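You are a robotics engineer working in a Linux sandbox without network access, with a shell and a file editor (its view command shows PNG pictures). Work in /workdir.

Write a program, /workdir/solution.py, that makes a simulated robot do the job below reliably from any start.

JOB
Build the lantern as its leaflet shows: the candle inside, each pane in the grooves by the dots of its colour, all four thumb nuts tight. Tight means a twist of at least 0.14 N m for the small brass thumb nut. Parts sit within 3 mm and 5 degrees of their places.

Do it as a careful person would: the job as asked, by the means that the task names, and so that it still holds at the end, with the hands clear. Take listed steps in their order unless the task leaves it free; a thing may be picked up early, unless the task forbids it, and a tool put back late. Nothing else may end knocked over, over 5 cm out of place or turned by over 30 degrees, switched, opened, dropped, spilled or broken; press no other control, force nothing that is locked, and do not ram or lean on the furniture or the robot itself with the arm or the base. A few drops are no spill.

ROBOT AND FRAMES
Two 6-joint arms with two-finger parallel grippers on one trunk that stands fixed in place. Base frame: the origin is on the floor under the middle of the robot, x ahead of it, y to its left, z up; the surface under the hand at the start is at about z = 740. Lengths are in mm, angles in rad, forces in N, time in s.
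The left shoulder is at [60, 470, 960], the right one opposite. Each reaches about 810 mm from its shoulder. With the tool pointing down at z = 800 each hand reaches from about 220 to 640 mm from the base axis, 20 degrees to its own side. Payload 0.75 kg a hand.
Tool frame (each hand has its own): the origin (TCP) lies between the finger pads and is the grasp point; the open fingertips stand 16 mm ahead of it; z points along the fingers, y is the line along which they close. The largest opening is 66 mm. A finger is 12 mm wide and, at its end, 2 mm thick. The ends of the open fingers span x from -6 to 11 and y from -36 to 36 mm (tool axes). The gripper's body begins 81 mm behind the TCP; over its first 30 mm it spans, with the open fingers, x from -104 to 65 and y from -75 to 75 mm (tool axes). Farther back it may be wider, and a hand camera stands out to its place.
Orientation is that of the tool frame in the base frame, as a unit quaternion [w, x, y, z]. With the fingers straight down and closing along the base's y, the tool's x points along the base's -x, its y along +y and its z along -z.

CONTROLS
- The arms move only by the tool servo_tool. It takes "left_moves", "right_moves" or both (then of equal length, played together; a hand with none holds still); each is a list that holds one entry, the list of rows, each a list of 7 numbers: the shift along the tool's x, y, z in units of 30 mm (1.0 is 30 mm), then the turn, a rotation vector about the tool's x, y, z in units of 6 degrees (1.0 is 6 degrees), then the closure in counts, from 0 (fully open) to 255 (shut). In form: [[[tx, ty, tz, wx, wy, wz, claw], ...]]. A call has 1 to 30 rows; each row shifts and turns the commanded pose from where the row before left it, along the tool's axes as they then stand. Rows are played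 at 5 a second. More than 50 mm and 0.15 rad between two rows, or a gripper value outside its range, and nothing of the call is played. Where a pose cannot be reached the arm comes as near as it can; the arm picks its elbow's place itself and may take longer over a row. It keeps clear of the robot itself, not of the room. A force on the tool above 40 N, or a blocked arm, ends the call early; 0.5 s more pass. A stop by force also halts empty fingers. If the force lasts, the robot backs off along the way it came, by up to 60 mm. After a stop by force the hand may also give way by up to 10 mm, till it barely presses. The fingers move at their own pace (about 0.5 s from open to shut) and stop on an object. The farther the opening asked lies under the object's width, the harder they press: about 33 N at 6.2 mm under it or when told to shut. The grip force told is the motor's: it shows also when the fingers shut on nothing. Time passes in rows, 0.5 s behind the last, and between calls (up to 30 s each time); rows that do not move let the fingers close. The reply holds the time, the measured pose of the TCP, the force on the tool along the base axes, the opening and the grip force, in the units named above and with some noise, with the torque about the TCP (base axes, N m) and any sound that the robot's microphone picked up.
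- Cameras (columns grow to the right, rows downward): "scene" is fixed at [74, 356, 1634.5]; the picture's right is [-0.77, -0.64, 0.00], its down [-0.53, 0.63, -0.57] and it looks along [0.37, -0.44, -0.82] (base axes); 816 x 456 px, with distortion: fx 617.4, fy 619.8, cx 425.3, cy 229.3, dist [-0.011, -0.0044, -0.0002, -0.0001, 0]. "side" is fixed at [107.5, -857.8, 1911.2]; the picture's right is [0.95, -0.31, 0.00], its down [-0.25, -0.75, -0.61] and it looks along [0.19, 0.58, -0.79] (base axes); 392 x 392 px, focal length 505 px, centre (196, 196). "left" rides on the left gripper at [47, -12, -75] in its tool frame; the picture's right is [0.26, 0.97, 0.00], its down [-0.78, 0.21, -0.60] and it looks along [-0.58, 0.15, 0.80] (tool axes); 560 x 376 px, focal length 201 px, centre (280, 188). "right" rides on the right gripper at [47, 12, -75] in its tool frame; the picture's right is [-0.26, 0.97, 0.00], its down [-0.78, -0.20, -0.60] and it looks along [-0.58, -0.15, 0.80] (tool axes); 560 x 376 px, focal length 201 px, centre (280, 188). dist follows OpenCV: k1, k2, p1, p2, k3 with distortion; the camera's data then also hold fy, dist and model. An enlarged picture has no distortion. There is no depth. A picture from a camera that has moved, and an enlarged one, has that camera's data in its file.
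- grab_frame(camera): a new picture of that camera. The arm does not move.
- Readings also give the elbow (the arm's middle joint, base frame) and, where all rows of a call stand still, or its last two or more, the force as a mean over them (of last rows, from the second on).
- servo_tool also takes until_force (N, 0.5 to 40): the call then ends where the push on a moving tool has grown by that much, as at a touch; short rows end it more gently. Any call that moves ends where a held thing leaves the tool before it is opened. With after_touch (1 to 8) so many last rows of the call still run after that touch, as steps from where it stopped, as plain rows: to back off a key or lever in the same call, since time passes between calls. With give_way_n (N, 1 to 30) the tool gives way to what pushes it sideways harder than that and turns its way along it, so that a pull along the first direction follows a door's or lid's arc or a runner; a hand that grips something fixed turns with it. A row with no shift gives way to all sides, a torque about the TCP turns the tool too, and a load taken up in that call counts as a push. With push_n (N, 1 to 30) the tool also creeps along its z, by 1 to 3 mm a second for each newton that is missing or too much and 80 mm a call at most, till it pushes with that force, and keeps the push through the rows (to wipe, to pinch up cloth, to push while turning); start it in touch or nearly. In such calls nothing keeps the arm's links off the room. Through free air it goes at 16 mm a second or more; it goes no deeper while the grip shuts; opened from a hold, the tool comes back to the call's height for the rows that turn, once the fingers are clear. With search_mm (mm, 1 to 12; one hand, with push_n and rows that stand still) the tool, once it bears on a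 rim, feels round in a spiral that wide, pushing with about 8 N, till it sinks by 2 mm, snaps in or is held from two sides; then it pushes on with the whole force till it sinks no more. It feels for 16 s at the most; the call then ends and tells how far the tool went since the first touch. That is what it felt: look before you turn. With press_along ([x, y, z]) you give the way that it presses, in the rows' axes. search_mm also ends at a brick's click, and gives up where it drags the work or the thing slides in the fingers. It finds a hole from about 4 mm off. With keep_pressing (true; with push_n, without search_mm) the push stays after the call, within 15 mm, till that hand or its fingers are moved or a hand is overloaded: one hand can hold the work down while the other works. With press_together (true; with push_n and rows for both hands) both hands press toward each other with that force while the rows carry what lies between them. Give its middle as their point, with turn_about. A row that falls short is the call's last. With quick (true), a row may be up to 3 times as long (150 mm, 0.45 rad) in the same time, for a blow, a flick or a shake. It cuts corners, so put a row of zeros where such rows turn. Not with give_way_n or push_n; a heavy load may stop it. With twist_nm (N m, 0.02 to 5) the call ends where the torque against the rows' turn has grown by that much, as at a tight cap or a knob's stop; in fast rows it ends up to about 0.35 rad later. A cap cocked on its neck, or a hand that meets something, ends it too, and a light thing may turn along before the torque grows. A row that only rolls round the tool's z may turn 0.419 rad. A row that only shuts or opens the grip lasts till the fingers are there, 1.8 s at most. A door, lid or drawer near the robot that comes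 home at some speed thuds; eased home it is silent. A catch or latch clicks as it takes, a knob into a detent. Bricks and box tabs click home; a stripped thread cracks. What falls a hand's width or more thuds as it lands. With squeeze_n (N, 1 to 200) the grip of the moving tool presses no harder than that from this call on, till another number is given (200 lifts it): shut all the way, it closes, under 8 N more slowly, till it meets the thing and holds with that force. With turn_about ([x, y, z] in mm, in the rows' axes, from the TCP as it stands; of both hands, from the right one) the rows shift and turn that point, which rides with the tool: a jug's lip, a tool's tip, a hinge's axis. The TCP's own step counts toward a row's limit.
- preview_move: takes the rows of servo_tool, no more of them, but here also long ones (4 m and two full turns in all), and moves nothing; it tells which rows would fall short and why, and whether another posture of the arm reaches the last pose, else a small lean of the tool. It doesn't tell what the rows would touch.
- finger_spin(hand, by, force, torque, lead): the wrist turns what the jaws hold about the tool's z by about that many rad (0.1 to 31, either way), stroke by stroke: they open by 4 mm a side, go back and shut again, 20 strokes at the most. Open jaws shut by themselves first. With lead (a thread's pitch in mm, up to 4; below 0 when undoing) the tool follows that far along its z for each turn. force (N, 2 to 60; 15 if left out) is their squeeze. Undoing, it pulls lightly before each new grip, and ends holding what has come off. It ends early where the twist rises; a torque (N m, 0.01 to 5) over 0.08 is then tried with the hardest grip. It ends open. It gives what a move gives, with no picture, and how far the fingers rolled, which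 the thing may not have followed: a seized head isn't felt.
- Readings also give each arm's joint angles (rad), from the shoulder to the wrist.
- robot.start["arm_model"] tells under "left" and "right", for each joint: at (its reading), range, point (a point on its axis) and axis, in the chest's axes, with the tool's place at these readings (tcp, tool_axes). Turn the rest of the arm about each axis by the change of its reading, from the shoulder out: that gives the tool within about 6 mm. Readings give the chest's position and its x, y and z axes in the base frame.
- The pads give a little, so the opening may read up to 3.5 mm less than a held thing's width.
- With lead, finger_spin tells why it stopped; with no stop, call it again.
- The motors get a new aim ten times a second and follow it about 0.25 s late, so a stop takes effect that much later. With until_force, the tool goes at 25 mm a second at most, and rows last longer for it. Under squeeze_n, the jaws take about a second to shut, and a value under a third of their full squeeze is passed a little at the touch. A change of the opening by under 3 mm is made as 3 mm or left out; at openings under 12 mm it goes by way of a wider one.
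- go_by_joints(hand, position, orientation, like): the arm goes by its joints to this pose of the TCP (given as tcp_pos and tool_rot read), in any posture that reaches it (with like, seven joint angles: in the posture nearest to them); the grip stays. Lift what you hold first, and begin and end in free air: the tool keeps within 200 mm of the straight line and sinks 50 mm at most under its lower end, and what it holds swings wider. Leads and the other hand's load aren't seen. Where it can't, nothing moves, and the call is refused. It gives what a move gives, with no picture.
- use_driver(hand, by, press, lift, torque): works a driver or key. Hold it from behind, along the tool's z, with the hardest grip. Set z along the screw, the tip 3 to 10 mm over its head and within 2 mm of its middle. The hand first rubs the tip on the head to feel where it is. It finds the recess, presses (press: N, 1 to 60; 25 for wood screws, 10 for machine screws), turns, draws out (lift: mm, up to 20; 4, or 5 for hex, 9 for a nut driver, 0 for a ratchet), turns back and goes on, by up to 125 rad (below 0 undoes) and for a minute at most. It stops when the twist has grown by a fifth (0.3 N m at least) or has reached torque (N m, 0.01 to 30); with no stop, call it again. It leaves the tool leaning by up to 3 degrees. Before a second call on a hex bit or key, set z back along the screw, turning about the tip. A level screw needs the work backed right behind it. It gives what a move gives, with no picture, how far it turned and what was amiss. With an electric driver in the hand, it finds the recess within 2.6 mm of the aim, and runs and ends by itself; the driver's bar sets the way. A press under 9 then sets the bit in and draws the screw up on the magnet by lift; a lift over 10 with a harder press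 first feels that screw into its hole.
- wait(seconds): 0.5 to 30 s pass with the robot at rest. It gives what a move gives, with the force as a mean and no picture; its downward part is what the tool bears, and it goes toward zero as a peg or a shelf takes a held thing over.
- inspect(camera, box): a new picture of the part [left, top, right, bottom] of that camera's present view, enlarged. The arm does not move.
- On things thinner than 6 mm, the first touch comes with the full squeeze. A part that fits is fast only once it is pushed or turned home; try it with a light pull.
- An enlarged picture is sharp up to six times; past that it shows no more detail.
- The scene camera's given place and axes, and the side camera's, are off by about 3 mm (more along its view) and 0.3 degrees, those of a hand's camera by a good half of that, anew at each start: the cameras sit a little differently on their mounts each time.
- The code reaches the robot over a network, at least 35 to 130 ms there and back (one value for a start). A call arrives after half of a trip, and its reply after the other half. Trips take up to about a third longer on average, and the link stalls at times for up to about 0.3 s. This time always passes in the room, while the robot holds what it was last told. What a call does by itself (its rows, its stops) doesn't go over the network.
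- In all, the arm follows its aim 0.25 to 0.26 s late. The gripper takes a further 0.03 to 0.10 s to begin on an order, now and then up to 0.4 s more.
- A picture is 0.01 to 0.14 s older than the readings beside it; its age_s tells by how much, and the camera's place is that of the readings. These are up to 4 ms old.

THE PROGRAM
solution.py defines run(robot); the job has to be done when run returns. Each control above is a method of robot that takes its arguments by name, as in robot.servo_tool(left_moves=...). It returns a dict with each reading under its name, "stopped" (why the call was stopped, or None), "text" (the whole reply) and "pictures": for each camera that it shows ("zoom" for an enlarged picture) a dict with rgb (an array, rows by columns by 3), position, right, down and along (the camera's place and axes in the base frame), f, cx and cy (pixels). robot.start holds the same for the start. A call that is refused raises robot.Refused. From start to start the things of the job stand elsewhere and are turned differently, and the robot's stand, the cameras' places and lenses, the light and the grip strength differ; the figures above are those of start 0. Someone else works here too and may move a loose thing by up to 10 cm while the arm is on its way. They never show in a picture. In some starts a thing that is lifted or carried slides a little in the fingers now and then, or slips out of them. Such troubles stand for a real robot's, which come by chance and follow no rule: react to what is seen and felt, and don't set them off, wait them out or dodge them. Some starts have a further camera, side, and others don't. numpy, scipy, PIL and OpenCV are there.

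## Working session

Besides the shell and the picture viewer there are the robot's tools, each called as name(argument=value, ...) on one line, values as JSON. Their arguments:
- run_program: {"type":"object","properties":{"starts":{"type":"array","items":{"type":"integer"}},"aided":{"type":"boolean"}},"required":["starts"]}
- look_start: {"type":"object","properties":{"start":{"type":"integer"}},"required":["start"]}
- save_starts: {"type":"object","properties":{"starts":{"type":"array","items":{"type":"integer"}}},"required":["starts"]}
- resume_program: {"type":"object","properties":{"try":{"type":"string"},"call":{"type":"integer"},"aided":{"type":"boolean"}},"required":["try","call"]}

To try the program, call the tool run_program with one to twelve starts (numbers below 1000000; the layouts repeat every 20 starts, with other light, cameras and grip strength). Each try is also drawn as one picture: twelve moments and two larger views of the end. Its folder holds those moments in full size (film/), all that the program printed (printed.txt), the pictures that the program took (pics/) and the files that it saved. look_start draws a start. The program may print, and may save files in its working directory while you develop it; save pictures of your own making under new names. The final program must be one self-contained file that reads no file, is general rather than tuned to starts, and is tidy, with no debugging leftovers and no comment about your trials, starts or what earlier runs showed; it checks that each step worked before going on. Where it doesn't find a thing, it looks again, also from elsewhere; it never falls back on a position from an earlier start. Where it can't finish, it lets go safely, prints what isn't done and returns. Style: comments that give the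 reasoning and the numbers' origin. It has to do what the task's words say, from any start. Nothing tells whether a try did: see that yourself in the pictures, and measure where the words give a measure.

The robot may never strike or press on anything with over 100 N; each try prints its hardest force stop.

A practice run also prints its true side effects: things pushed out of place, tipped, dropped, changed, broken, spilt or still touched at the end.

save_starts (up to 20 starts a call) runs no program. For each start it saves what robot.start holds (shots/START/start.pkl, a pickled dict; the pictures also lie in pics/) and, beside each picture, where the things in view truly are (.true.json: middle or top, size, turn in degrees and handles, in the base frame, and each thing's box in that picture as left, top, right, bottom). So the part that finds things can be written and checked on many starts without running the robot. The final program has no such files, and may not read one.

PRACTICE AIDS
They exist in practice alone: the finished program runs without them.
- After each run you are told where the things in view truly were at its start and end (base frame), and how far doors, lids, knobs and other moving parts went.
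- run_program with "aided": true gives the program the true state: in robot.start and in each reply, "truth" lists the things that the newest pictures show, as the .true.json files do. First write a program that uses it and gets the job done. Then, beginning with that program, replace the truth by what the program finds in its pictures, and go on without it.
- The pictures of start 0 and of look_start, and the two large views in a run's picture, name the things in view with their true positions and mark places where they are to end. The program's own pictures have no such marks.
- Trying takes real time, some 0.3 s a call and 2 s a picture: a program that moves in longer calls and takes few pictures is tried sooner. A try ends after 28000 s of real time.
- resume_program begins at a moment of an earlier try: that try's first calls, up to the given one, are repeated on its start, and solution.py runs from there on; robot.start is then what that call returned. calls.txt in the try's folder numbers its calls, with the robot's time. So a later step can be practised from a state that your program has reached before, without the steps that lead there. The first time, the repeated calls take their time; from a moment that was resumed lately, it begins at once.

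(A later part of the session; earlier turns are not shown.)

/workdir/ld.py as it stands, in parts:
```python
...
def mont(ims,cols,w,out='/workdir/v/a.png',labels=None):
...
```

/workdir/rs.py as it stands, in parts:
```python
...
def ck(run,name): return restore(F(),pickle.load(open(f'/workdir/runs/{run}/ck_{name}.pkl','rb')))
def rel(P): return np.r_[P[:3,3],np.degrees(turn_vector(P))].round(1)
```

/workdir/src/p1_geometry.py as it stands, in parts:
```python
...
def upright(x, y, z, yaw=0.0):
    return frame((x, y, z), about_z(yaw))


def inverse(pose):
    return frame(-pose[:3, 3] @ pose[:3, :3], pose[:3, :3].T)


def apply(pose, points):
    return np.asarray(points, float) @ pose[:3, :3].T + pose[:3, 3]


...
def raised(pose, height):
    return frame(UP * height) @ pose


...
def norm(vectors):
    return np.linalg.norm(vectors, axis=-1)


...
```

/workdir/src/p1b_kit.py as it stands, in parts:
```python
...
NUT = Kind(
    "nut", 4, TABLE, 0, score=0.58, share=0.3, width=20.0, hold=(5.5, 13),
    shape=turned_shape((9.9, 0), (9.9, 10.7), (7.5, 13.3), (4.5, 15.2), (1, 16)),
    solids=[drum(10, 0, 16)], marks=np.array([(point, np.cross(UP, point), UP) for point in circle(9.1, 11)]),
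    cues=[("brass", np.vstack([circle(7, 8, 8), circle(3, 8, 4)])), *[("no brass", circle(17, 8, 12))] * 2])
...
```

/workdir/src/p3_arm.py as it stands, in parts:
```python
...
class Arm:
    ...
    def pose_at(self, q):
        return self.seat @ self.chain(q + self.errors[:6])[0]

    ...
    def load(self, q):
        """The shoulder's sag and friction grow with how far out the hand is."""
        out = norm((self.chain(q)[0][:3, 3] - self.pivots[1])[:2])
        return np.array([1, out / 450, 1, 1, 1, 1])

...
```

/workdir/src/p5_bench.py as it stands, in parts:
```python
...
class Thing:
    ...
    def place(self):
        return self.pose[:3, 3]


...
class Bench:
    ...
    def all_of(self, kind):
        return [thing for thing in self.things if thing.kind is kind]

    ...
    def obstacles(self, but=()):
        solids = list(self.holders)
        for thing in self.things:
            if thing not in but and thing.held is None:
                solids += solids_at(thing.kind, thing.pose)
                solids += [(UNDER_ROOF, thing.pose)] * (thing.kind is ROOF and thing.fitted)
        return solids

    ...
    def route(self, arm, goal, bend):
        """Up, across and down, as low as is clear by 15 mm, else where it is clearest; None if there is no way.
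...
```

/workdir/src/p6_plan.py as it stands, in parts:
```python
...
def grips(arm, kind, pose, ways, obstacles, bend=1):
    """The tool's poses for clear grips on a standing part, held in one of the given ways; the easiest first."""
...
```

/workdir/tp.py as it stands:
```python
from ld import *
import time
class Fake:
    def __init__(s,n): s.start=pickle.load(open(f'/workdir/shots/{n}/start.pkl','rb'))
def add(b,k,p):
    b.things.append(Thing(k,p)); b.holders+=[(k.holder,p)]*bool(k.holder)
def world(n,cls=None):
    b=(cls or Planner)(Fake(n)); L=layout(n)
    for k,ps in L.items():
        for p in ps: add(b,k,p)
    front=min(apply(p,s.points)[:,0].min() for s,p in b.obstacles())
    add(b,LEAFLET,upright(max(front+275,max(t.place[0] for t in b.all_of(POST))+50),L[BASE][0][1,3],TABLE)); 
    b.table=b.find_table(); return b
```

```bash
cd /workdir && grep -l "left the tool" runs/*/note.txt | while read f; do echo $f $(grep -c "!!.*left the tool" $f); done; sed -n '118,124p' runs/041_start48/calls.txt | cut -c1-400; cat src/p3_arm.py
```

```text
runs/017_start31/note.txt 0
runs/018_start31/note.txt 0
runs/025_start45/note.txt 2
runs/027_start48/note.txt 1
runs/027_start51/note.txt 1
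runs/027_start59/note.txt 1
runs/030_start52/note.txt 1
runs/031_start52/note.txt 1
runs/034_start52/note.txt 1
runs/036_start64/note.txt 1
runs/036_start65/note.txt 1
runs/036_start68/note.txt 1
runs/036_start69/note.txt 1
runs/036_start74/note.txt 1
runs/041_start48/note.txt 2
runs/041_start52/note.txt 1
runs/041_start57/note.txt 1
runs/041_start58/note.txt 1
118 185.0 s servo_tool
119 186.1 s servo_tool
120 188.1 s servo_tool
121 190.8 s servo_tool
122 191.8 s wait
123 193.0 s servo_tool
124 194.9 s servo_tool
# ----------------------------------------------------------------------------
# The arms
# ----------------------------------------------------------------------------

JOINTS = [0, 1, 3, 4, 5, 6]     # the readings list a third joint that never moves
FULL_OPENING = 66.0
WRIST_TO_TCP = 200.0
FULL_STRETCH = 603.0
# A joint that has slid stops this far off its aim (reading less aim), first
# when it turned forwards, then backwards. These are only starting values; each
# arm learns its own. The shoulder's are for a wrist 450 mm out.
USUAL_LAG = np.array([[-4, 1, -2, -3, -3, -5], [4, 41, 12, 3, 3, 5]]) * 1e-3
# A sticking joint lands about this far from where it is sent.
LANDING_SCATTER = np.array([1.2, 3.0, 2.5, 3.5, 3.5, 3.5]) * 1e-3
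JOINT_SETS = [list(s) for n in range(1, 7) for s in itertools.combinations(range(6), n)]


class Arm:
    """One arm: its calibrated model, and moves that allow for its friction.

    q holds the motors' angles as read, aim those last ordered. The true pose
    follows from q, the joints' zero errors and how the shoulder sits on the trunk.
    """

    def __init__(self, robot, side):
        self.robot, self.side = robot, side
        self.sign = 1 if side == "left" else -1
        model = robot.start["arm_model"][side]
        chest = np.array(robot.start["chest position"]).round()
        self.rest = np.array(model["at"])[JOINTS]
        self.limits = np.array(model["range"])[JOINTS]
        self.pivots = np.array(model["point"])[JOINTS] + chest
        self.axes = unit(np.array(model["axis"])[JOINTS])
        axes = Rotation.from_matrix(np.array(model["tool_axes"]).T).as_matrix()
        self.rest_pose = frame(np.array(model["tcp"]) + chest, axes)
        self.given_mount = inverse(self.rest_pose) @ camera_pose(robot.start["pictures"][side])
        self.errors = np.zeros(18)  # six each for the joints' zeros, the shoulder and the camera's mount
        self.lag, self.far_lag = USUAL_LAG.copy(), USUAL_LAG.copy()
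        self.q = self.rest.copy()
        self.aim, self.aim_known = self.rest.copy(), False
        self.opening = FULL_OPENING
        self.thing = None           # what it holds
        self.read(robot.start)

    # --- model ---

    def chain(self, q):
        """The tool's pose by the maker's model, and its Jacobian."""
        pose, axes, pivots = np.eye(4), [], []
        for axis, pivot, angle in zip(self.axes, self.pivots, q - self.rest):
            axes.append(pose[:3, :3] @ axis)
            pivots.append(apply(pose, pivot))
            rotation = turn(axis * angle)
            pose = pose @ frame(pivot - rotation @ pivot, rotation)
        pose = pose @ self.rest_pose
        return pose, np.vstack([np.cross(axes, pose[:3, 3] - np.array(pivots)).T, np.array(axes).T])

    @property
    def seat(self):
        return nudged(frame(self.pivots[1]), self.errors[6:12]) @ frame(-self.pivots[1])

    def pose_at(self, q):
        return self.seat @ self.chain(q + self.errors[:6])[0]

    @property
    def pose(self):
        return self.pose_at(self.q)

    @property
    def mount(self):
        return nudged(self.given_mount, self.errors[12:])

    @property
    def shoulder(self):
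        return self.pivots[1] + self.errors[6:9]

    def angles_for(self, pose, bend=None, stretch=596.0):
        """Motor angles for a true pose, or None where it is out of reach.

        bend is the sign of the wrist's pitch. The stretched arm is 606 mm
        long from shoulder to wrist; close to that it can't be steered. Within
        120 mm of the waist's axis the wrist would meet the arm's own foot.
        Plans ask for less stretch than moves, and get more room at the other limits too.
        """
        bend = bend or np.sign(self.q[4])
        shoulder, elbow, wrist = self.pivots[1], self.pivots[2], self.pivots[4]
        change = inverse(self.seat) @ pose @ inverse(self.rest_pose)
        goal = apply(change, wrist) - shoulder
        upper, fore = elbow - shoulder, wrist - elbow
        if norm(goal) > stretch or norm(goal[:2]) < 120:
            return None
        d = np.zeros(6)
        d[0] = angle_about(self.axes[0], wrist - shoulder, goal)
        cosine = (goal @ goal - upper @ upper - fore @ fore) / (2 * norm(upper) * norm(fore))
        d[2] = np.arccos(cosine) - angle_about(self.axes[2], upper, fore)
        swing, fold = turn(self.axes[0] * d[0]), turn(self.axes[2] * d[2])
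        d[1] = angle_about(self.axes[1], upper + fold @ fore, swing.T @ goal)
        left_over = (swing @ turn(self.axes[1] * d[1]) @ fold).T @ change[:3, :3]
        roll, pitch, spin = self.axes[3:]
        along = left_over @ spin
        d[4] = (bend * np.arccos(np.clip(roll @ along, -1, 1))
                - angle_about(pitch, roll, spin))
        d[3] = angle_about(roll, turn(pitch * d[4]) @ spin, along)
        d[5] = turn_vector((turn(roll * d[3]) @ turn(pitch * d[4])).T @ left_over) @ spin
        q = wrapped(self.rest + d - self.errors[:6])
        room, gap = (0.12, 7) if stretch < FULL_STRETCH else (0.05, 0)
        inside = (q > self.limits[:, 0] + room) & (q < self.limits[:, 1] - room)
        # With a straight wrist the two roll joints line up and can't be told apart.
        return q if inside.all() and abs(q[4]) > 0.2 and self.gap_to_trunk(q, pose) > gap else None

    def gap_to_trunk(self, q, pose):
        """How near the hand is to the robot's own stand: truly, or as the uncalibrated robot reckons."""
        if pose[0, 3] > 450 or pose[2, 3] > 1000:
            return np.inf
        points = np.vstack([apply(pose, HAND_POINTS), apply(self.chain(q)[0], HAND_POINTS)])
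        points = points[points[:, 0] < 190]
        return min(solid.distance(points).min(initial=np.inf) for solid in TRUNK)

    def drawn_in(self, pose):
        """The pose, shifted towards the shoulder where the arm is too short for it."""
        wrist = apply(pose, (0, 0, -WRIST_TO_TCP)) - self.shoulder
        too_far = max(norm(wrist[:2]) - np.sqrt((FULL_STRETCH - 1) ** 2 - wrist[2] ** 2), 0)
        return frame(-unit(wrist * FLAT) * too_far) @ pose

    def angles_read(self, pose, near, turn_noise):
        """Motor angles from a reported pose, which is finer than the joint readings."""
        weight = np.r_[np.full(3, 1 / 0.05), np.full(3, 1 / turn_noise)]
        q = near.copy()
        for _ in range(3):
            now, jacobian = self.chain(q)
            miss = np.r_[pose[:3, 3] - now[:3, 3], turn_vector(pose[:3, :3] @ now[:3, :3].T)]
            q += np.linalg.lstsq(np.vstack([jacobian * weight[:, None], np.eye(6) / 0.002]),
                                 np.r_[miss * weight, (near - q) / 0.002], rcond=None)[0]
        return q

    # --- talking to the robot ---

    def read(self, reply):
        w, x, y, z = reply[self.side + "_tool_rot"]
        pose = frame(reply[self.side + "_tcp_pos"], Rotation.from_quat([x, y, z, w]).as_matrix())
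        self.q = self.angles_read(pose, np.array(reply[self.side + "_joint angles"])[JOINTS], 8e-4)
        self.width = reply[self.side + "_gripper_width"]
        self.reply = reply
        return reply

    def send(self, aims, **options):
        """Play motor aims, one a row, split where a step is too long for a row."""
        rows, last = [], self.chain(self.aim)[0]
        for aim in aims:
            step = inverse(last) @ self.chain(aim)[0]
            parts = int(max(norm(step[:3, 3]) / 44, norm(turn_vector(step)) / 0.137)) + 1
            for k in range(1, parts + 1):
                pose = self.chain(self.aim + (aim - self.aim) * k / parts)[0]
                step, last = inverse(last) @ pose, pose
                rows.append(np.r_[step[:3, 3], turn_vector(step)])
            self.aim = aim
        for first in range(0, len(rows), 30):
            if stop := self.play(rows[first:first + 30], **options):
                raise Trouble(f"the {self.side} arm's move ended early: {stop}")

    def play(self, rows, **options):
        """Play rows with the present opening; tells why they were stopped, if they were."""
        closure = 255 * (1 - self.opening / FULL_OPENING)
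        moves = [[float(value) for value in (*row[:3] / 30, *row[3:] / np.radians(6), closure)] for row in rows]
        stop = self.read(self.robot.servo_tool(**{self.side + "_moves": [moves]}, **options))["stopped"]
        if stop:    # the robot then aims at about where the tool is
            self.aim, self.aim_known = self.q.copy(), False
        return stop

    def roll(self, angle, row=0.4, **options):
        """Turn the last joint alone, in rows of the given length; tells why it was stopped, if it was."""
        count = max(int(np.ceil(abs(angle) / row)), 1)
        self.aim = self.aim + np.eye(6)[5] * angle
        return self.play([np.eye(6)[5] * angle / count] * count, **options)

    def wrist_torque(self):
        """The last motor's torque, forwards. The robot gives it in the axes of its uncalibrated model."""
        return -self.chain(self.q)[0][:3, 2] @ self.reply[self.side + "_ft_torque"]

    def easy_aim(self, q):
        """The aim that neither pushes nor pulls, so that friction holds every joint where it is."""
        return q - self.lag.mean(axis=0) * self.load(q)

    def relax(self, sinking=False):
        """Take all push off the joints. During long work the shoulder creeps up unless it is close to sinking."""
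        aim = self.easy_aim(self.q)
        if sinking:
            aim[1] = self.q[1] - (self.lag[0, 1] + 0.002) * self.load(self.q)[1]
        self.send([aim] * 2)

    def go_by_joints(self, q):
        """A free-air move that may change the wrist's posture; it also makes the aim known."""
        aim = self.easy_aim(q)
        pose = self.chain(aim)[0]
        x, y, z, w = map(float, Rotation.from_matrix(pose[:3, :3]).as_quat())
        self.read(self.robot.go_by_joints(
            hand=self.side, position=[float(v) for v in pose[:3, 3]], orientation=[w, x, y, z],
            like=[float(v) for v in np.insert(aim, 2, 0)]))
        self.aim, self.aim_known = (self.q.copy(), False) if self.reply["stopped"] else (aim, True)

    # --- moves ---

    def load(self, q):
        """The shoulder's sag and friction grow with how far out the hand is."""
        out = norm((self.chain(q)[0][:3, 3] - self.pivots[1])[:2])
        return np.array([1, out / 450, 1, 1, 1, 1])

    def follow(self, path, learn=True, **options):
        """Run along motor angles, leading each joint by the lag of its direction."""
        if path is None or any(q is None for q in path):
            raise Trouble(f"the {self.side} arm can't reach that far")
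        # What small steps on one spot teach is up to 15 mm off elsewhere, so long moves keep their own lags.
        far = abs(np.array(path) - self.q)[:, :3].max() > 0.25
        if far:
            self.lag = self.far_lag.copy()
        aims, aim, at = [], self.easy_aim(self.q), self.q.copy()
        backwards, moved = np.zeros(6, int), np.zeros(6, bool)
        for q in path:
            moves = abs(q - at) > 0.002
            backwards[moves] = (q < at)[moves]
            lead = self.lag[backwards, range(6)] * self.load(q)
            moved |= moves
            at[moves] = q[moves]
            aim = np.where(moved, q - lead, aim)
            aims.append(aim)
        before = self.q
        self.send(aims, **options)
        if learn:
            self.learn(moved & (abs(self.q - before) > 0.003), backwards, 0.5)
        if far:
            self.far_lag = self.lag.copy()

    def learn(self, joints, backwards, rate):
        seen = (self.q - self.aim) / self.load(self.q)
        for j in np.flatnonzero(joints):
            self.lag[backwards[j], j] += rate * (seen[j] - self.lag[backwards[j], j])

    def move(self, goal, speed=150.0, **options):
        """Along a straight line, eased at both ends."""
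        start = self.pose
        rows = max(norm(goal[:3, 3] - start[:3, 3]) / (speed / 5),
                   norm(turn_vector(goal[:3, :3] @ start[:3, :3].T)) / 0.11)
        path = [self.angles_for(self.drawn_in(between(start, goal, share)), None, FULL_STRETCH) for share in eased(rows)]
        if not is_smooth(path) or norm((self.drawn_in(goal) - goal)[:3, 3]) > 6:
            raise Trouble(f"the {self.side} arm can't reach {goal[:3, 3].round()}")
        self.follow(path + path[-1:], **options)

    def swing(self, a, b, speed=220.0):
        """Motor angles along an even turn of all joints."""
        way = norm(self.pose_at(b)[:3, 3] - self.pose_at(a)[:3, 3])
        rows = max(way / (speed / 5), abs(b - a)[:5].max() / 0.12, abs(b - a)[5] / 0.135)
        return [a + share * (b - a) for share in eased(rows)]

    def swing_to(self, q):
        self.follow(self.swing(self.q, q) + [q])

    def column(self, pose, shift, bend, row=32):
        """Motor angles from a pose along a mostly upward shift, or None."""
        shares = [0, *eased(norm(shift) / row)] if norm(shift) > 1 else [0]
        path = [self.angles_for(self.drawn_in(frame(share * shift) @ pose), bend, FULL_STRETCH) for share in shares]
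        return path if is_smooth(path) else None

    def miss(self, goal, tip):
        """How far a point riding with the tool, and the tool's turn, are from the goal."""
        pose = self.pose
        return np.r_[apply(goal, tip) - apply(pose, tip),
                     turn_vector(goal[:3, :3] @ pose[:3, :3].T)]

    def trim(self, goal, tip=(0, 0, 0), across=1.0, height=1.5, lean_deg=0.8, yaw_deg=0.8, tries=14):
        """Bring the tip within the given tolerances of its goal; tells whether it got there.

        Every joint that is moved lands a little off, so each try moves just
        the set of joints that promises the smallest miss; friction holds the rest.
        """
        weight = 1 / np.r_[across, across, height, np.radians([lean_deg, lean_deg, yaw_deg])]
        for _ in range(tries):
            miss = self.miss(goal, tip) * weight
            if max(norm(miss[:2]), abs(miss[2]), norm(miss[3:5]), abs(miss[5])) < 1:
                return True
            pose, jacobian = self.chain(self.q + self.errors[:6])
            jacobian[:3] += np.cross(jacobian[3:].T, pose[:3, :3] @ tip).T
            jacobian *= weight[:, None]
            scatter = (norm(jacobian.T) * LANDING_SCATTER) ** 2
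            options = []
            for joints in JOINT_SETS:
                columns = jacobian[:, joints]
                step = np.linalg.solve(columns.T @ columns + np.eye(len(joints)) * 50, columns.T @ miss)
                cost = norm(miss - columns @ step) ** 2 + 0.5 * scatter[joints].sum()
                options.append((cost, joints, step))
            _, joints, step = min(options, key=lambda option: option[0])
            change = np.zeros(6)
            change[joints] = step
            self.creep(change)
        return False

    def creep(self, change):
        """One small step of some joints. One that still sticks is led harder next time."""
        moves, backwards, before = change != 0, (change < 0).astype(int), self.q
        lead = self.lag[backwards, range(6)] * self.load(self.q)
        aim = np.where(moves, self.q + change - lead, self.easy_aim(self.q))
        self.send([aim, aim])
        slid = (self.q - before) * np.sign(change) > 0.001
        self.learn(moves & slid, backwards, 0.6)
        for j in np.flatnonzero(moves & ~slid):
            self.lag[backwards[j], j] -= np.sign(change[j]) * np.clip(abs(change[j]), 0.002, 0.006)

    def set_fingers(self, opening):
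        self.opening = min(opening, FULL_OPENING)
        self.send([self.aim] * 2)

    # --- camera ---

    def look(self, points=None, margin=1.15):
        """A picture from the hand, enlarged to take in the given points."""
        given = self.robot.start["pictures"][self.side]
        box = None
        if points is not None:
            box = View(given, self.pose @ self.mount).box_round(points, margin)
        if box is None:
            picture = self.robot.grab_frame(camera=self.side)["pictures"][self.side]
        else:
            picture = self.robot.inspect(camera=self.side, box=box)["pictures"]["zoom"]
        self.q = self.angles_read(camera_pose(picture) @ inverse(self.given_mount), self.q, 1e-4)
        return View(picture, self.pose @ self.mount, self)


def is_smooth(path):
    return all(q is not None for q in path) and not (abs(np.diff(path, axis=0)) > 0.6).any()


def eased(rows):
    """Shares of a way for about so many full-speed rows, with a soft start and end."""
    count = int(np.ceil(rows)) + (2 if rows > 2 else 0) or 1
    speeds = np.minimum(np.minimum(np.arange(count) + 1, count - np.arange(count)), 3)
    return np.cumsum(speeds) / speeds.sum()
```

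```bash
cd /workdir && for f in $(grep -l "!!.*left the tool" runs/*/note.txt); do echo "== $f"; grep -B3 -A1 "!!.*left the tool" $f | grep -E "look_at_load|!!|TROUBLE" | cut -c1-250 | sed -e 's/the commanded pose is now the measured one//' -e "s/Trouble(.*)//"; done; cat src/p6_plan.py
```

```text
== runs/025_start45/note.txt
[615|183] !! servo_tool ['stopped in row 5 (right hand): the held thing left the tool; ']
[700|194] !! servo_tool ['stopped in row 6 (right hand): the held thing left the tool; ']
== runs/027_start48/note.txt
[783|207] !! servo_tool ['stopped in row 5 (right hand): the held thing left the tool; ']
== runs/027_start51/note.txt
[486|149] !! servo_tool ['stopped in row 7 (right hand): the held thing left the tool; ']
[486|149] TROUBLE 13roof  advance set_roof take rise follow send
== runs/027_start59/note.txt
[766|204] !! servo_tool ['stopped in row 7 (right hand): the held thing left the tool; ']
== runs/030_start52/note.txt
[718|7] !! servo_tool ['stopped in row 11 (right hand): the held thing left the tool; ']
== runs/031_start52/note.txt
[924|39] !! servo_tool ['stopped in row 25 (right hand): the held thing left the tool; ']
== runs/034_start52/note.txt
[808|19] !! servo_tool ['stopped in row 15 (right hand): the held thing left the tool; ']
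== runs/036_start64/note.txt
[739|194] !! servo_tool ['stopped in row 13 (right hand): the held thing left the tool; ']
== runs/036_start65/note.txt
[737|187] !! servo_tool ['stopped in row 4 (right hand): the held thing left the tool; ']
== runs/036_start68/note.txt
[1104|252] !! servo_tool ['stopped in row 3 (right hand): the held thing left the tool; ']
== runs/036_start69/note.txt
[148|61] !! servo_tool ['stopped in row 7 (right hand): the held thing left the tool; ']
[148|61] TROUBLE 3tow  advance draw_base_near clear_way ferry take rise follow send
== runs/036_start74/note.txt
[1058|232] !! servo_tool ['stopped in row 5 (right hand): the held thing left the tool; ']
== runs/041_start48/note.txt
[120|63] look_at_load nut at [ 1.2  0.  14.3] foot [ 2.3 -0.  19.6] lean [-11.6   0. ] w 18.7 [0.68]
[121|63] !! servo_tool ['heard: thud, thud', 'stopped in row 8 (right hand): the held thing left the tool; ']
[121|63] TROUBLE 3tow  advance draw_base_near clear_way ferry put_down travel follow send
[1034|257] !! servo_tool ['stopped in row 7 (right hand): the held thing left the tool; ']
[1034|257] TROUBLE 18nut  advance set_nut start_nut take_small take rise follow send
== runs/041_start52/note.txt
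[929|222] !! servo_tool ['stopped in row 7 (right hand): the held thing left the tool; ']
[929|222] TROUBLE 15nut  advance set_nut start_nut take_small take rise follow send
== runs/041_start57/note.txt
[975|233] look_at_load nut at [-1.6 -0.6 15. ] foot [-1.6 -0.6 20.5] lean [-0.4  0. ] w 18.7 [0.74]
[976|233] !! servo_tool ['stopped in row 5 (right hand): the held thing left the tool; ']
[976|233] TROUBLE 20nut  advance set_nut start_nut enter travel follow send
== runs/041_start58/note.txt
[1016|237] !! servo_tool ['stopped in row 9 (right hand): the held thing left the tool; ']
# ----------------------------------------------------------------------------
# Planning: grips, free spots, and where the lantern is built
# ----------------------------------------------------------------------------

FINGER_ROOM = 7.0       # beside a part, for each open finger
TILTS = (0.2, -0.2, 0.4, -0.4, 0.6, -0.6)
# The nuts are turned, and all parts are set in, with the fingers straight down. With a post
# held over a rod the wrist is 210 mm above the shoulder, which leaves this much reach.
WORK_REACH = 556.0
PARTING = 85.0          # how far a hand draws back after a hand-over, to be clear of the other one
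PANE_SIDE = (-33, 74)   # where the left hand grips a pane: by a side edge, clear of the holder and of the right hand
BASE_RIM = four_ways(np.linspace((66, -66, -17), (66, 66, -17), 18))


def backed(tool, distance):
    return tool @ frame(-UP * distance)


def hover_distance(kind):
    """How far back from its grip the fingertips clear a part by 20 mm."""
    top = max(solid.points[:, 2].max() for solid in kind.solids)
    return top - kind.hold[0] - kind.hold[1] + 16 + 20


def holds(kind, tilts, at=None):
    """Ways to hold a part, as the tool's poses in its frame.

    The tool tilts only about the line on which the fingers close, so the pads stay upright.
    at is another point to grip: how far off the middle, the way the fingers point, and how high.
    """
    lead, height = at or (0, kind.hold[0])
    tools = [backed(frame((lead * np.sign(tilt), 0, height), tool_axes(0, tilt)), kind.hold[1]) for tilt in tilts]
    # A tilted fingertip comes down on its corner.
    return [raised(tool, max(TABLE + 2.2 - kind.level - lowest(fingers_at(tool, 0)), 0)) for tool in tools]


def grips(arm, kind, pose, ways, obstacles, bend=1):
    """The tool's poses for clear grips on a standing part, held in one of the given ways; the easiest first."""
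    hover, tight = hover_distance(kind), []
    headings = yaw_of(pose) + np.arange(0, 6.2, kind.period if kind.holder else np.pi / 8)
    for way in ways:
        found = []
        for heading in headings:
            tool = upright(*pose[:3, 3], heading) @ way
            q = arm.angles_for(tool, bend, 594)
            if q is not None and bend * q[4] > 0.4 and is_smooth([q, arm.angles_for(backed(tool, hover), bend, 602)]):
                found.append((0.3 * abs(q[5]) + abs(q[3]), tool))
        for _, tool in sorted(found, key=lambda option: option[0]):
            gap = clearance([part for back in (0, hover / 2, hover)
                             for part in gripper_at(backed(tool, back), kind.width + 2 * FINGER_ROOM)], obstacles)
            if gap > 9:
                yield tool
            elif gap > 3.5:
                tight.append((gap, tool))
    for _, tool in sorted(tight, key=lambda option: -option[0]):
        yield tool


def can_grip(*arguments):
    return next(grips(*arguments), None) is not None


def towed(pose, rod, step):
    """The base after one of its rods is pulled a short way.

    It swings in behind the rod like a trailer; its friction acts about 75 mm from its middle.
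    """
    lever = pose[:3, :3] @ rod
    yaw = yaw_of(pose) + (lever[0] * step[1] - lever[1] * step[0]) / (lever @ lever + 75 ** 2)
    return upright(*(pose[:3, 3] + lever + step - about_z(yaw) @ rod), yaw)


class Planner(Bench):
    table = None

    def find_table(self):
        """The leaflet stands square on the table, so the rectangle round the things is table, but for its ends."""
        square = self.all_of(LEAFLET)[0].pose
        points = np.vstack([apply(inverse(square) @ pose, solid.points)
                            for solid, pose in self.obstacles(self.all_of(LEAFLET))])
        return [(Solid(corners(points.min(axis=0) + (0, 20, -99), points.max(axis=0) - (0, 20, 0))), square)]

    def farthest_rod(self, pose):
        return norm((apply(pose, RODS) - self.right.shoulder)[:, :2]).max()

    def small_things(self):
        return [thing for thing in self.things if thing.kind in (NUT, CANDLE) and not thing.fitted]

    def tows_from(self, start, stuck, steps=None):
        """Pulls that end on a good stand, or after so many steps of 10 mm: [(cost, rod, the base's poses)].

        On a good stand the right hand reaches all rods, and there is room for
        the gripper's rail at the small parts that are stuck in narrow places.
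        Short pulls are best, and such as keep on the table, clear of the roof and the holders.
        """
        def good(pose):
            return (self.farthest_rod(pose) < WORK_REACH - 8
                    and all(norm(apply(pose, BASE_RIM) - thing.place).min() > 90 for thing in stuck))

        movable = [thing for thing in self.small_things() if thing not in stuck]
        fixed, plans = self.obstacles([self.base, *movable]) + [(TRUNK[0], np.eye(4))], []
        ways = bearing(self.right.shoulder - start[:3, 3]) + np.radians(np.arange(-80, 61, 10))
        for rod, way, curve in itertools.product(RODS, ways, [0] if steps else [0, -0.05, 0.05]):
            if unit(start[:3, :3] @ rod) @ about_z(way)[:, 0] < 0.3:
                continue
            poses = [start]
            while len(poses) <= (steps or 27) and (len(poses) < 3 or not good(poses[-1])):
                poses.append(towed(poses[-1], rod, 10 * about_z(way + curve * len(poses))[:, 0]))
            if steps or good(poses[-1]):
                rim = np.vstack([apply(pose, BASE_RIM) for pose in poses[2:]])
                gap, overhang = distances(rim, fixed).min(), distances(rim, self.table).max()
                in_way = sum(norm(rim - thing.place).min() < 32 for thing in movable)
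                cost = 10 * len(poses) + 25 * in_way + 10 * max(22 - gap, 0) + 8 * max(overhang, 0)
                # With a corner 45 mm over the edge, the base's weight still bears the push on that rod.
                plans += [(cost + 200 * abs(curve), rod, poses)] * int(gap > 3 and overhang < 45)
        return sorted(plans, key=lambda plan: plan[0])

    def tow_grip(self, rod, poses):
        """The right tool's poses for a pull, or None. The rod is held low, so that the base doesn't tip."""
        height, ahead = BASE.hold
        points = [apply(pose, rod + UP * height) for pose in poses]
        obstacles, options = self.obstacles([self.base]), []
        for tilt, swerve in itertools.product((0.45, 0.55, 0.7), np.arange(-6, 7) * 0.2):
            axes = tool_axes(bearing(points[0] - points[-1]) + swerve, tilt)
            tools = [backed(frame(point, axes), ahead) for point in points]
            # The arm gives about 6 mm under the pull, so it is sent that much farther.
            tools.append(frame(6 * unit(points[-1] - points[-2])) @ tools[-1])
            stops = [(backed(tools[0], 45), poses[0]), *zip(tools[::3], poses[::3]),
                     (tools[-1], poses[-1]), (backed(tools[-1], 45), poses[-1])]
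            if is_smooth([self.right.angles_for(tool, 1) for tool, _ in stops]):
                gap = min(clearance([(solid, tool) for solid in PALM], obstacles + solids_at(BASE, pose))
                          for tool, pose in stops)
                options += [(min(gap, 18) - 5 * abs(swerve), tools)] * int(gap > 5)
        return max(options, key=lambda option: option[0], default=(0, None))[1]

    def plan_tow(self, stuck):
        """One pull, or two where no single one is roomy: [(rod, the base's poses)]; empty if there is no way."""
        def best(plans, count):
            return list(itertools.islice((plan for plan in plans[:40] if self.tow_grip(*plan[1:])), count))

        plans = [(cost, [pull]) for cost, *pull in best(self.tows_from(self.base.pose, stuck), 1)]
        if not plans or plans[0][0] > 450:
            for _, rod, poses in best(self.tows_from(self.base.pose, stuck, steps=5), 10):
                plans += [(cost + 120, [(rod, poses), pull])
                          for cost, *pull in best(self.tows_from(poses[-1], stuck), 1)]
        return min(plans, key=lambda plan: plan[0], default=(0, []))[1]

    def carries(self, thing):
        """The arms and holds with which a small part can be taken as things stand now."""
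        return [(arm, way) for way in holds(thing.kind, (0, *TILTS)) for arm in (self.right, self.left)
                if can_grip(arm, thing.kind, thing.pose, [way], self.obstacles([thing]))]

    @property
    def takers(self):
        """Arms and their tilts from the handiest on: only with the first can a part be set into the lantern."""
        return (self.right, [0]), (self.right, TILTS), (self.left, (0, *TILTS))

    def can_take(self, taker, kind, pose, obstacles):
        arm, tilts = taker
        return can_grip(arm, kind, pose, holds(kind, tilts), obstacles)

    def obstacles_by_then(self, thing, stand, spare):
        """What will stand round a small part when its turn comes, with the base on the given stand; None means now.

        The lantern walks a little under the work, so its size may be taken with some mm to spare.
        """
        if stand is None:
            return self.obstacles([thing])
        if thing.kind is CANDLE:
            return self.obstacles([thing, self.base]) + solids_at(BASE, stand)
        gone = [other for other in self.things if other is thing or other.kind not in (NUT, LEAFLET)]
        return self.obstacles(gone) + [(block(66 + spare, 66 + spare, -22, 142), stand)]

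    def handiness(self, thing, stand=None, spare=0):
        """How many of the takers will fail at a small part."""
        obstacles = self.obstacles_by_then(thing, stand, spare)
        works = (self.can_take(taker, thing.kind, thing.pose, obstacles) for taker in self.takers)
        return next((k for k, does in enumerate(works) if does), 3)

    def free_spots(self, kind, obstacles):
        """Spots on the table with room for a part; roomy ones near the right arm and off the edge first."""
        radius = norm(kind.shape[:, :2]).max()
        grid = np.array([(x, y, TABLE + 5) for x in range(220, 620, 16) for y in range(-620, 300, 16)])
        room = distances(grid, obstacles) - radius
        inside = -distances(grid * FLAT + UP * (TABLE - 50), self.table) - radius
        usable = (room > 14) & (inside > 4)
        cost = norm(grid - self.right.shoulder) - 6 * np.minimum(room, 40) - 8 * np.minimum(inside, 25)
        return [upright(x, y, TABLE if kind.holder else kind.level) for x, y, _ in grid[usable][np.argsort(cost[usable])]]

    def plan_ferry(self, thing, stand=None, keep_free=(), takers=None, spares=(0,)):
        """How to carry a small part to a free spot: (arm, hold, spot), or None.

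        The spot is the handiest for the given takers that one carry gets it to, with the first spare that can be had.
        """
        kind, now, carries = thing.kind, self.obstacles([thing]), self.carries(thing)
        for spare in spares:
            later = self.obstacles_by_then(thing, stand, spare)
            spots = self.free_spots(kind, [*now, *keep_free, *later])
            for taker, spot in itertools.product(takers or self.takers, spots):
                if self.can_take(taker, kind, spot, later):
                    for carrier, way in carries:
                        if can_grip(carrier, kind, spot, [way], now):
                            return carrier, way, spot
        return None

    def second_hold(self, pane, giver):
        """How the other hand can take a held pane: its tool's hover and grip in the pane's frame."""
        kind, hold, ways = pane.kind, inverse(pane.held), []
        if giver is self.left:
            # The camera's end of the right gripper is the shorter, so that one faces the left gripper.
            # Where that slants up, the right one comes in along the pane's edge, or leans away as well.
            facing = np.sign(hold[0, 2])
            for lean, shift in ((0, 0), (0, 20), (0.1, 40), (0.22, 40)):
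                grip = frame((10 * facing, 0, kind.hold[0]), tool_axes((1 - facing) * np.pi / 2, -lean))
                ways.append((frame((shift * facing, 0, 0)) @ backed(grip, hover_distance(kind)), grip))
        else:
            for end in (0, np.pi):
                grip = upright(0, 0, 0, end) @ holds(kind, [1.36], PANE_SIDE)[0]
                ways.append((backed(grip, hover_distance(kind)), grip))
        giving = gripper_at(hold, kind.width)
        return max(ways, key=lambda way: min(12, *(clearance(gripper_at(tool, 17), giving) for tool in way)))

    def plan_hand_over(self, pane, giver):
        """Where a hand holds a pane out: (its tool's pose, the other tool's hover and grip in the pane's frame).

        It is over the table, as low and as upright as is clear, and well inside the reach of both.
        """
        hover, grip = self.second_hold(pane, giver)
        hold = inverse(pane.held)
        left_hold, *right_holds = (hold, grip, hover) if giver is self.left else (grip, hold, backed(hold, 50))
        options = []
        for x, y, z in itertools.product(range(280, 480, 30), range(-100, 130, 40), (890, 940, 1000)):
            if distances(np.array([x, y, TABLE - 50]), self.table) > -45:
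                continue
            outward = bearing((x, y) - self.right.shoulder[:2])
            for tilt, spin in itertools.product((0, 0.25, 0.5), np.arange(-2.6, 2.7, 0.37)):
                pose = frame((x, y, z), tool_axes(outward, tilt) @ about_z(spin)) @ inverse(right_holds[0])
                q = self.left.angles_for(pose @ left_hold, -1, 575)
                if (q is not None and q[4] < -0.5
                        and is_smooth([q, self.left.angles_for(backed(pose @ left_hold, PARTING + 10), -1)])
                        and is_smooth([self.right.angles_for(pose @ tool, 1, 585) for tool in right_holds])):
                    options.append((z + 100 * tilt + 30 * abs(q[3]), pose))
        obstacles = self.obstacles()
        for _, pose in sorted(options, key=lambda option: option[0]):
            parts = solids_at(pane.kind, pose)
            for tool in (left_hold, backed(left_hold, PARTING), right_holds[0]):
                parts += gripper_at(pose @ tool, 17)
            if lowest(parts) > TABLE + 25 and clearance(parts, obstacles) > 22:
                return pose @ hold, hover, grip
        raise Trouble("there is no room to hand a pane over")
```

```bash
cd /workdir && cat rs.py; cat fk.py | head -70; for f in 036_start64 036_start65 036_start68 036_start74 041_start58 025_start45 027_start48 027_start59; do echo "== $f"; grep -B3 -A2 "!!.*left the tool" runs/$f/note.txt | cut -c1-160; done
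```

```text
"""offline restore of a checkpoint"""
from ld import *
src=open('/workdir/src/dev.py').read()
exec(src[src.index('KN={'):src.index('def checkpoint')]); exec(src[src.index('def restore'):src.index('def traced')].replace('Counting(robot)','robot').replace("CALLS[0]=st['call']; ",''))
class F: start={}
def ck(run,name): return restore(F(),pickle.load(open(f'/workdir/runs/{run}/ck_{name}.pkl','rb')))
def rel(P): return np.r_[P[:3,3],np.degrees(turn_vector(P))].round(1)
"""kinematic dry run of the whole job on the true layouts"""
from tp import *
import builtins; _p=builtins.print
def _q(*a,**k):
    if not(a and str(a[0]).startswith('A nut')): _p(*a,**k)
builtins.print=_q
import ld, traceback
B=[None]; WORST={}; STAGE=['']; TIME=[0]
def check(arm,path):
    b=B[0]; other=b.other(arm)
    for q in path[::2]+path[-1:]:
        tool=arm.pose_at(q); skip=[t for t in b.things if norm((t.place-tool[:3,3])[:2])<(75 if t.kind is BASE and STAGE[0]=='tow' else 22)]
        g=clearance([(s,tool) for s in PALM],b.obstacles()+gripper_at(other.pose,other.width)); g=min(g,clearance(fingers_at(tool,arm.width),b.obstacles(skip+[t for t in b.things if t.kind.name.endswith('pane') or t.kind is ROOF])))
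        if STAGE[0]!='towing' and g<WORST.get(STAGE[0],(3,))[0]: WORST[STAGE[0]]=(round(float(g)),arm.side[0],tool[:3,3].round().tolist())
def follow(s,path,learn=True,**k):
    if path is None or any(q is None for q in path): raise Trouble('no path')
    check(s,path); s.q=path[-1].copy(); TIME[0]+=len(path)/5+.6
def trim(s,goal,*a,**k):
    q=s.angles_for(goal,None,605); assert q is not None,'trim'; s.q=q; TIME[0]+=3; return True
def fingers(s,o):
    s.opening=o; s.width=o or s.next.width-1
def gbj(s,q): s.aim_known=True; s.q=q.copy(); TIME[0]+=3
Arm.follow,Arm.trim,Arm.set_fingers,Arm.go_by_joints,Arm.relax,Arm.next=follow,trim,fingers,gbj,lambda s:None,None
Arm.roll=lambda s,*a,**k:None
Arm.look=lambda s,*a,**k:None
class FJ(Job):
    def look_again(s,arm,t,*a): return 0
    def look_at_base(s,arm,*a): return s.base.pose
    look_at_roof=look_at_base
    def look_at_load(s,arm): pass
    def look_at_face(s,arm):
        v=s.other(arm); middle=apply(arm.pose@arm.thing.held,UP*51); outward=bearing(middle-v.shoulder)
        heading=outward+0.8*wrapped(bearing(arm.pose[:3,1])-outward,np.pi)
        ok=s.lookout(v,middle,middle[2]+140,heading,back=220,alone=False); eye=(v.pose@v.mount)[:3,3]
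        FACE.append((v.side[0],ok,round(norm(eye-middle)),round(np.degrees(np.arccos(abs(unit(eye-middle)@arm.pose[:3,1]))))))
    def look_at_offer(s,taker,pane,*a): pane.pose=s.other(taker).pose@pane.held
    def shows_in_place(s,*a): return True
    def tighten(s,*a): s.walk(WALK[0]); return .2,.2
    def walk(s,d,t=.02): s.note_base(s.base.pose@upright(*RNG[0].normal(size=2)*d,0,RNG[0].normal()*t*d/2))
    def set_pane(s,k): super().set_pane(k); s.walk(WALK[0]/3)
    def search_base(s,arm): s.lookout(arm,s.base.place)
    def stand_on(s,arm,seated): arm.move(seated@inverse(arm.thing.held)); return 0
    def close_on(s,arm,t,tool): arm.next=t.kind; super().close_on(arm,t,tool)
    def tow(s,rod,poses):
        STAGE[0]='towing'; s.right.next=BASE; super().tow(rod,poses); STAGE[0]='tow'; s.walk(WALK[0]*.8,.03); OVER[0]=distances(apply(s.base.pose,BASE_RIM),s.table).max(); OVER[1]+=1
    def run_down(s,arm,nut): arm.move(frame((*nut.place[:2],ROOF_TOP+18.5),arm.pose[:3,:3]))
    def ferry(s,t,*a,**k): COUNT[0]+=1; super().ferry(t,*a,**k)
FACE=[]; COUNT=[0]; WALK=[0]; RNG=[np.random.default_rng(0)]; OVER=[0,0]
def dry(n,edit=None):
    b=B[0]=world(n,FJ); WORST.clear(); TIME[0]=0; COUNT[0]=0; t0=time.time(); OVER[:]=0,0
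    if edit: edit(b)
    for a in b.arms: a.q=a.angles_for(b.rest_pose(a),1)
    msg='ok'; b.first_stand=b.base.pose
    try:
        while b.unfinished(): STAGE[0]=b.unfinished()[0].name if b.within_reach else 'tow'; b.advance()
        STAGE[0]='end'; b.free_hands=lambda:None; b.withdraw()
    except Exception as e: msg=f'!! {STAGE[0]} {e!r} '+' '.join(f.name for f in traceback.extract_tb(e.__traceback__)[2:])
    print(n,msg,f'tows {OVER[1]} over {OVER[0]:.0f} ferries {COUNT[0]} sim {TIME[0]:.0f} cpu {time.time()-t0:.0f}',WORST,flush=True); return b
if __name__=='__main__':
    for n in map(int,sys.argv[1:]): dry(n)
== 036_start64
[736|194] trim [-0.4  1.2 -1.7 -2.2 -0.1  0. ] -> [ 0.1  0.4  0.8 -1.   0.2  0.5] 6 True
[738|194] grip_nut_anew [426.7 -68.  876. ] in hand [ 0.1 -0.5 17.6] w 18.6 [0.62]
[738|194] grip_nut_anew YAW 90.0
[739|194] !! servo_tool ['stopped in row 13 (right hand): the held thing left the tool; the commanded pose is now the measured one']
[739|194] roll 5.67 q 2.03 T 0.019 True
[739|194] TROUBLE 14nut Trouble('the fingers have rolled off the nut') advance set_nut run_down
== 036_start65
[734|187] roll 0.07 q -2.49 T 0.082 False
[735|187] roll 0.07 q -2.42 T 0.163 False
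[736|187] roll 0.07 q -2.35 T 0.184 False
[737|187] !! servo_tool ['stopped in row 4 (right hand): the held thing left the tool; the commanded pose is now the measured one']
[737|187] roll 0.07 q -2.31 T -0.034 True
[737|187] twist 0.113 w 0.0 grip 20.7
== 036_start68
[1101|252] roll 0.07 q -2.51 T 0.129 False
[1102|252] roll 0.07 q -2.44 T 0.170 False
[1103|252] roll 0.07 q -2.35 T -0.041 False
[1104|252] !! servo_tool ['stopped in row 3 (right hand): the held thing left the tool; the commanded pose is now the measured one']
[1104|252] roll 0.07 q -2.34 T 0.025 True
[1104|252] twist 0.101 w 0.0 grip 25.8
== 036_start74
[1055|232] grip_nut_anew YAW 115.0
[1056|232] roll 0.07 q -2.82 T 0.143 False
[1057|232] roll 0.07 q -2.74 T 0.131 False
[1058|232] !! servo_tool ['stopped in row 5 (right hand): the held thing left the tool; the commanded pose is now the measured one']
[1058|232] roll 0.07 q -2.70 T -0.008 True
[1059|232] roll 0.07 q -2.63 T -0.007 False
== 041_start58
[1013|237] roll 0.07 q -2.51 T 0.094 False
[1014|237] roll 0.07 q -2.42 T 0.046 False
[1015|237] roll 0.07 q -2.35 T 0.015 False
[1016|237] !! servo_tool ['stopped in row 9 (right hand): the held thing left the tool; the commanded pose is now the measured one']
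[1016|237] roll 0.07 q -2.28 T -0.012 True
[1016|237] twist 0.053 w 0.0 grip 22.3
== 025_start45
[606|183] look_at_fitted nut off [ 0.2 -0.3 -0.8] 0.70
[612|183] trim [-0.4 -1.5 -1.7  0.2  0.3 -0. ] -> [-0.1 -0.3 -0.5 -0.1  0.2  0.2] 6 True
[614|183] grip_nut_anew [452.4 -93.3 875.2] in hand [-0.5  0.3 20. ] w 18.8 [0.7]
[615|183] !! servo_tool ['stopped in row 5 (right hand): the held thing left the tool; the commanded pose is now the measured one']
[618|184] look_at_fitted nut off [-0.2  7.2  0.6] 0.45
[633|184] trim [  0.4  -3.2 -11.2  -1.    1.1  -0.3] -> [-0.4  0.1 -0.4 -1.3  1.4  0. ] 14 False
--
[695|194] look_at_fitted nut off [ 0.   0.1 -0.4] 0.76
[697|194] trim [-1.1 -0.8 -2.   0.1  0.3 -0. ] -> [-0.2 -0.2 -0.8 -0.1  0.2 -0.4] 2 True
[699|194] grip_nut_anew [443.1 -87.6 875.2] in hand [-0.4  0.2 20.5] w 19.0 [0.76]
[700|194] !! servo_tool ['stopped in row 6 (right hand): the held thing left the tool; the commanded pose is now the measured one']
[703|195] look_at_fitted nut off [-1.7  0.4  2. ] 0.22
[704|196] look_at_fitted nut off [1.3 0.1 9. ] 0.31
== 027_start48
[780|207] height_over 5.6 off [ 0.3 -0.4  5.6  0.1  0.5 -1.1] F [-2.9, -6.1, 5.5]
[781|207] roll -0.90 q -1.03 T -0.191 False
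[781|207] height_over 3.1 off [-1.7 -1.4  3.1  0.6  1.  49. ] F [-3.3, -6.7, 6.0]
[783|207] !! servo_tool ['stopped in row 5 (right hand): the held thing left the tool; the commanded pose is now the measured one']
[783|207] roll 3.88 q 0.78 T -0.055 True
[783|207] TROUBLE 17nut Trouble('the fingers have rolled off the nut') advance set_nut run_down
== 027_start59
[763|204] height_over 6.8 off [-0.5  0.1  6.8  0.   0.1 -0.4] F [-6.4, -5.6, 6.4]
[764|204] roll -0.90 q -1.19 T -0.055 False
[764|204] height_over 3.9 off [-3.  -4.8  3.9  0.6  0.5 49.9] F [-5.8, -9.7, 2.4]
[766|204] !! servo_tool ['stopped in row 7 (right hand): the held thing left the tool; the commanded pose is now the measured one']
[766|204] roll 4.04 q 1.26 T -0.034 True
[766|204] TROUBLE 18nut Trouble('the fingers have rolled off the nut') advance set_nut run_down
```

```bash
cd /workdir && cat > t4.py <<'E'
from rs import *
run='041_start48'
b=ck(run,'2survey'); D=load(run); v=D['log'][63]['v']
arm=b.right; arm.q=v.q.copy(); arm.width=18.7
nut=min(b.all_of(NUT),key=lambda t:norm(t.place[:2]-(401,-174)))
nut.held=inverse(arm.pose)@raised(nut.pose,40); arm.thing=nut
print(rel(arm.pose), apply(b.table[0][1],b.table[0][0].points).round())
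spot=upright(380,52,NUT.level)
tool=next(grips(arm,NUT,spot,[inverse(nut.held)],b.obstacles(),1))
p=b.route(arm,raised(tool,20),1)
for q in p: print((arm.pose_at(q)@nut.held)[:3,3].round(), q.round(2))
mont([D['log'][k]['v'].rgb for k in (62,63,64,65,66,67)],3,520)
E
python t4.py
```

```text
[ 393.5 -181.8  793.1  -65.1  156.6    6.3] [[ 357. -405.  641.]
 [ 357. -405.  648.]
 [ 357. -405.  655.]
 ...
 [ 575.  347.  870.]
 [ 575.  347.  877.]
 [ 575.  347.  884.]]
[ 401. -174.  790.] [ 0.73  0.45  1.88 -0.06  0.65 -0.11]
[ 401. -174.  810.] [ 0.73  0.41  1.87 -0.06  0.71 -0.11]
[ 401. -174.  840.] [ 0.73  0.35  1.84 -0.06  0.79 -0.1 ]
[ 401. -174.  870.] [ 0.73  0.29  1.81 -0.06  0.88 -0.1 ]
[ 401. -174.  890.] [ 0.73  0.26  1.78 -0.06  0.94 -0.1 ]
[ 401. -174.  900.] [ 0.73  0.25  1.77 -0.07  0.97 -0.1 ]
[ 404. -165.  901.] [ 0.74  0.27  1.73 -0.06  0.99 -0.12]
[ 409. -148.  904.] [ 0.76  0.31  1.66 -0.06  1.02 -0.15]
[ 413. -123.  906.] [ 0.79  0.38  1.55 -0.05  1.07 -0.2 ]
[416. -98. 908.] [ 0.81  0.44  1.43 -0.04  1.12 -0.26]
[417. -73. 909.] [ 0.84  0.51  1.32 -0.03  1.17 -0.31]
[416. -49. 909.] [ 0.87  0.57  1.21 -0.02  1.22 -0.36]
[412. -26. 909.] [ 0.89  0.64  1.1  -0.01  1.27 -0.41]
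[407.  -5. 908.] [ 0.92  0.7   0.99 -0.    1.31 -0.46]
[400.  16. 906.] [ 0.95  0.76  0.88  0.01  1.36 -0.51]
[391.  35. 903.] [ 0.97  0.83  0.77  0.02  1.41 -0.57]
[384.  46. 901.] [ 0.99  0.87  0.7   0.02  1.45 -0.6 ]
[380.  52. 900.] [ 1.    0.89  0.66  0.03  1.46 -0.62]
[380.  52. 891.] [ 1.    0.89  0.69  0.03  1.43 -0.62]
[380.  52. 872.] [ 1.    0.9   0.75  0.03  1.37 -0.63]
[380.  52. 844.] [ 1.    0.92  0.81  0.03  1.3  -0.64]
[380.  52. 816.] [ 1.    0.94  0.85  0.03  1.23 -0.64]
[380.  52. 788.] [ 1.    0.98  0.87  0.04  1.17 -0.65]
[380.  52. 769.] [ 1.    1.01  0.88  0.04  1.13 -0.66]
[380.  52. 760.] [ 1.    1.02  0.88  0.04  1.11 -0.66]
[380.  52. 760.] [ 1.    1.02  0.88  0.04  1.11 -0.66]
```

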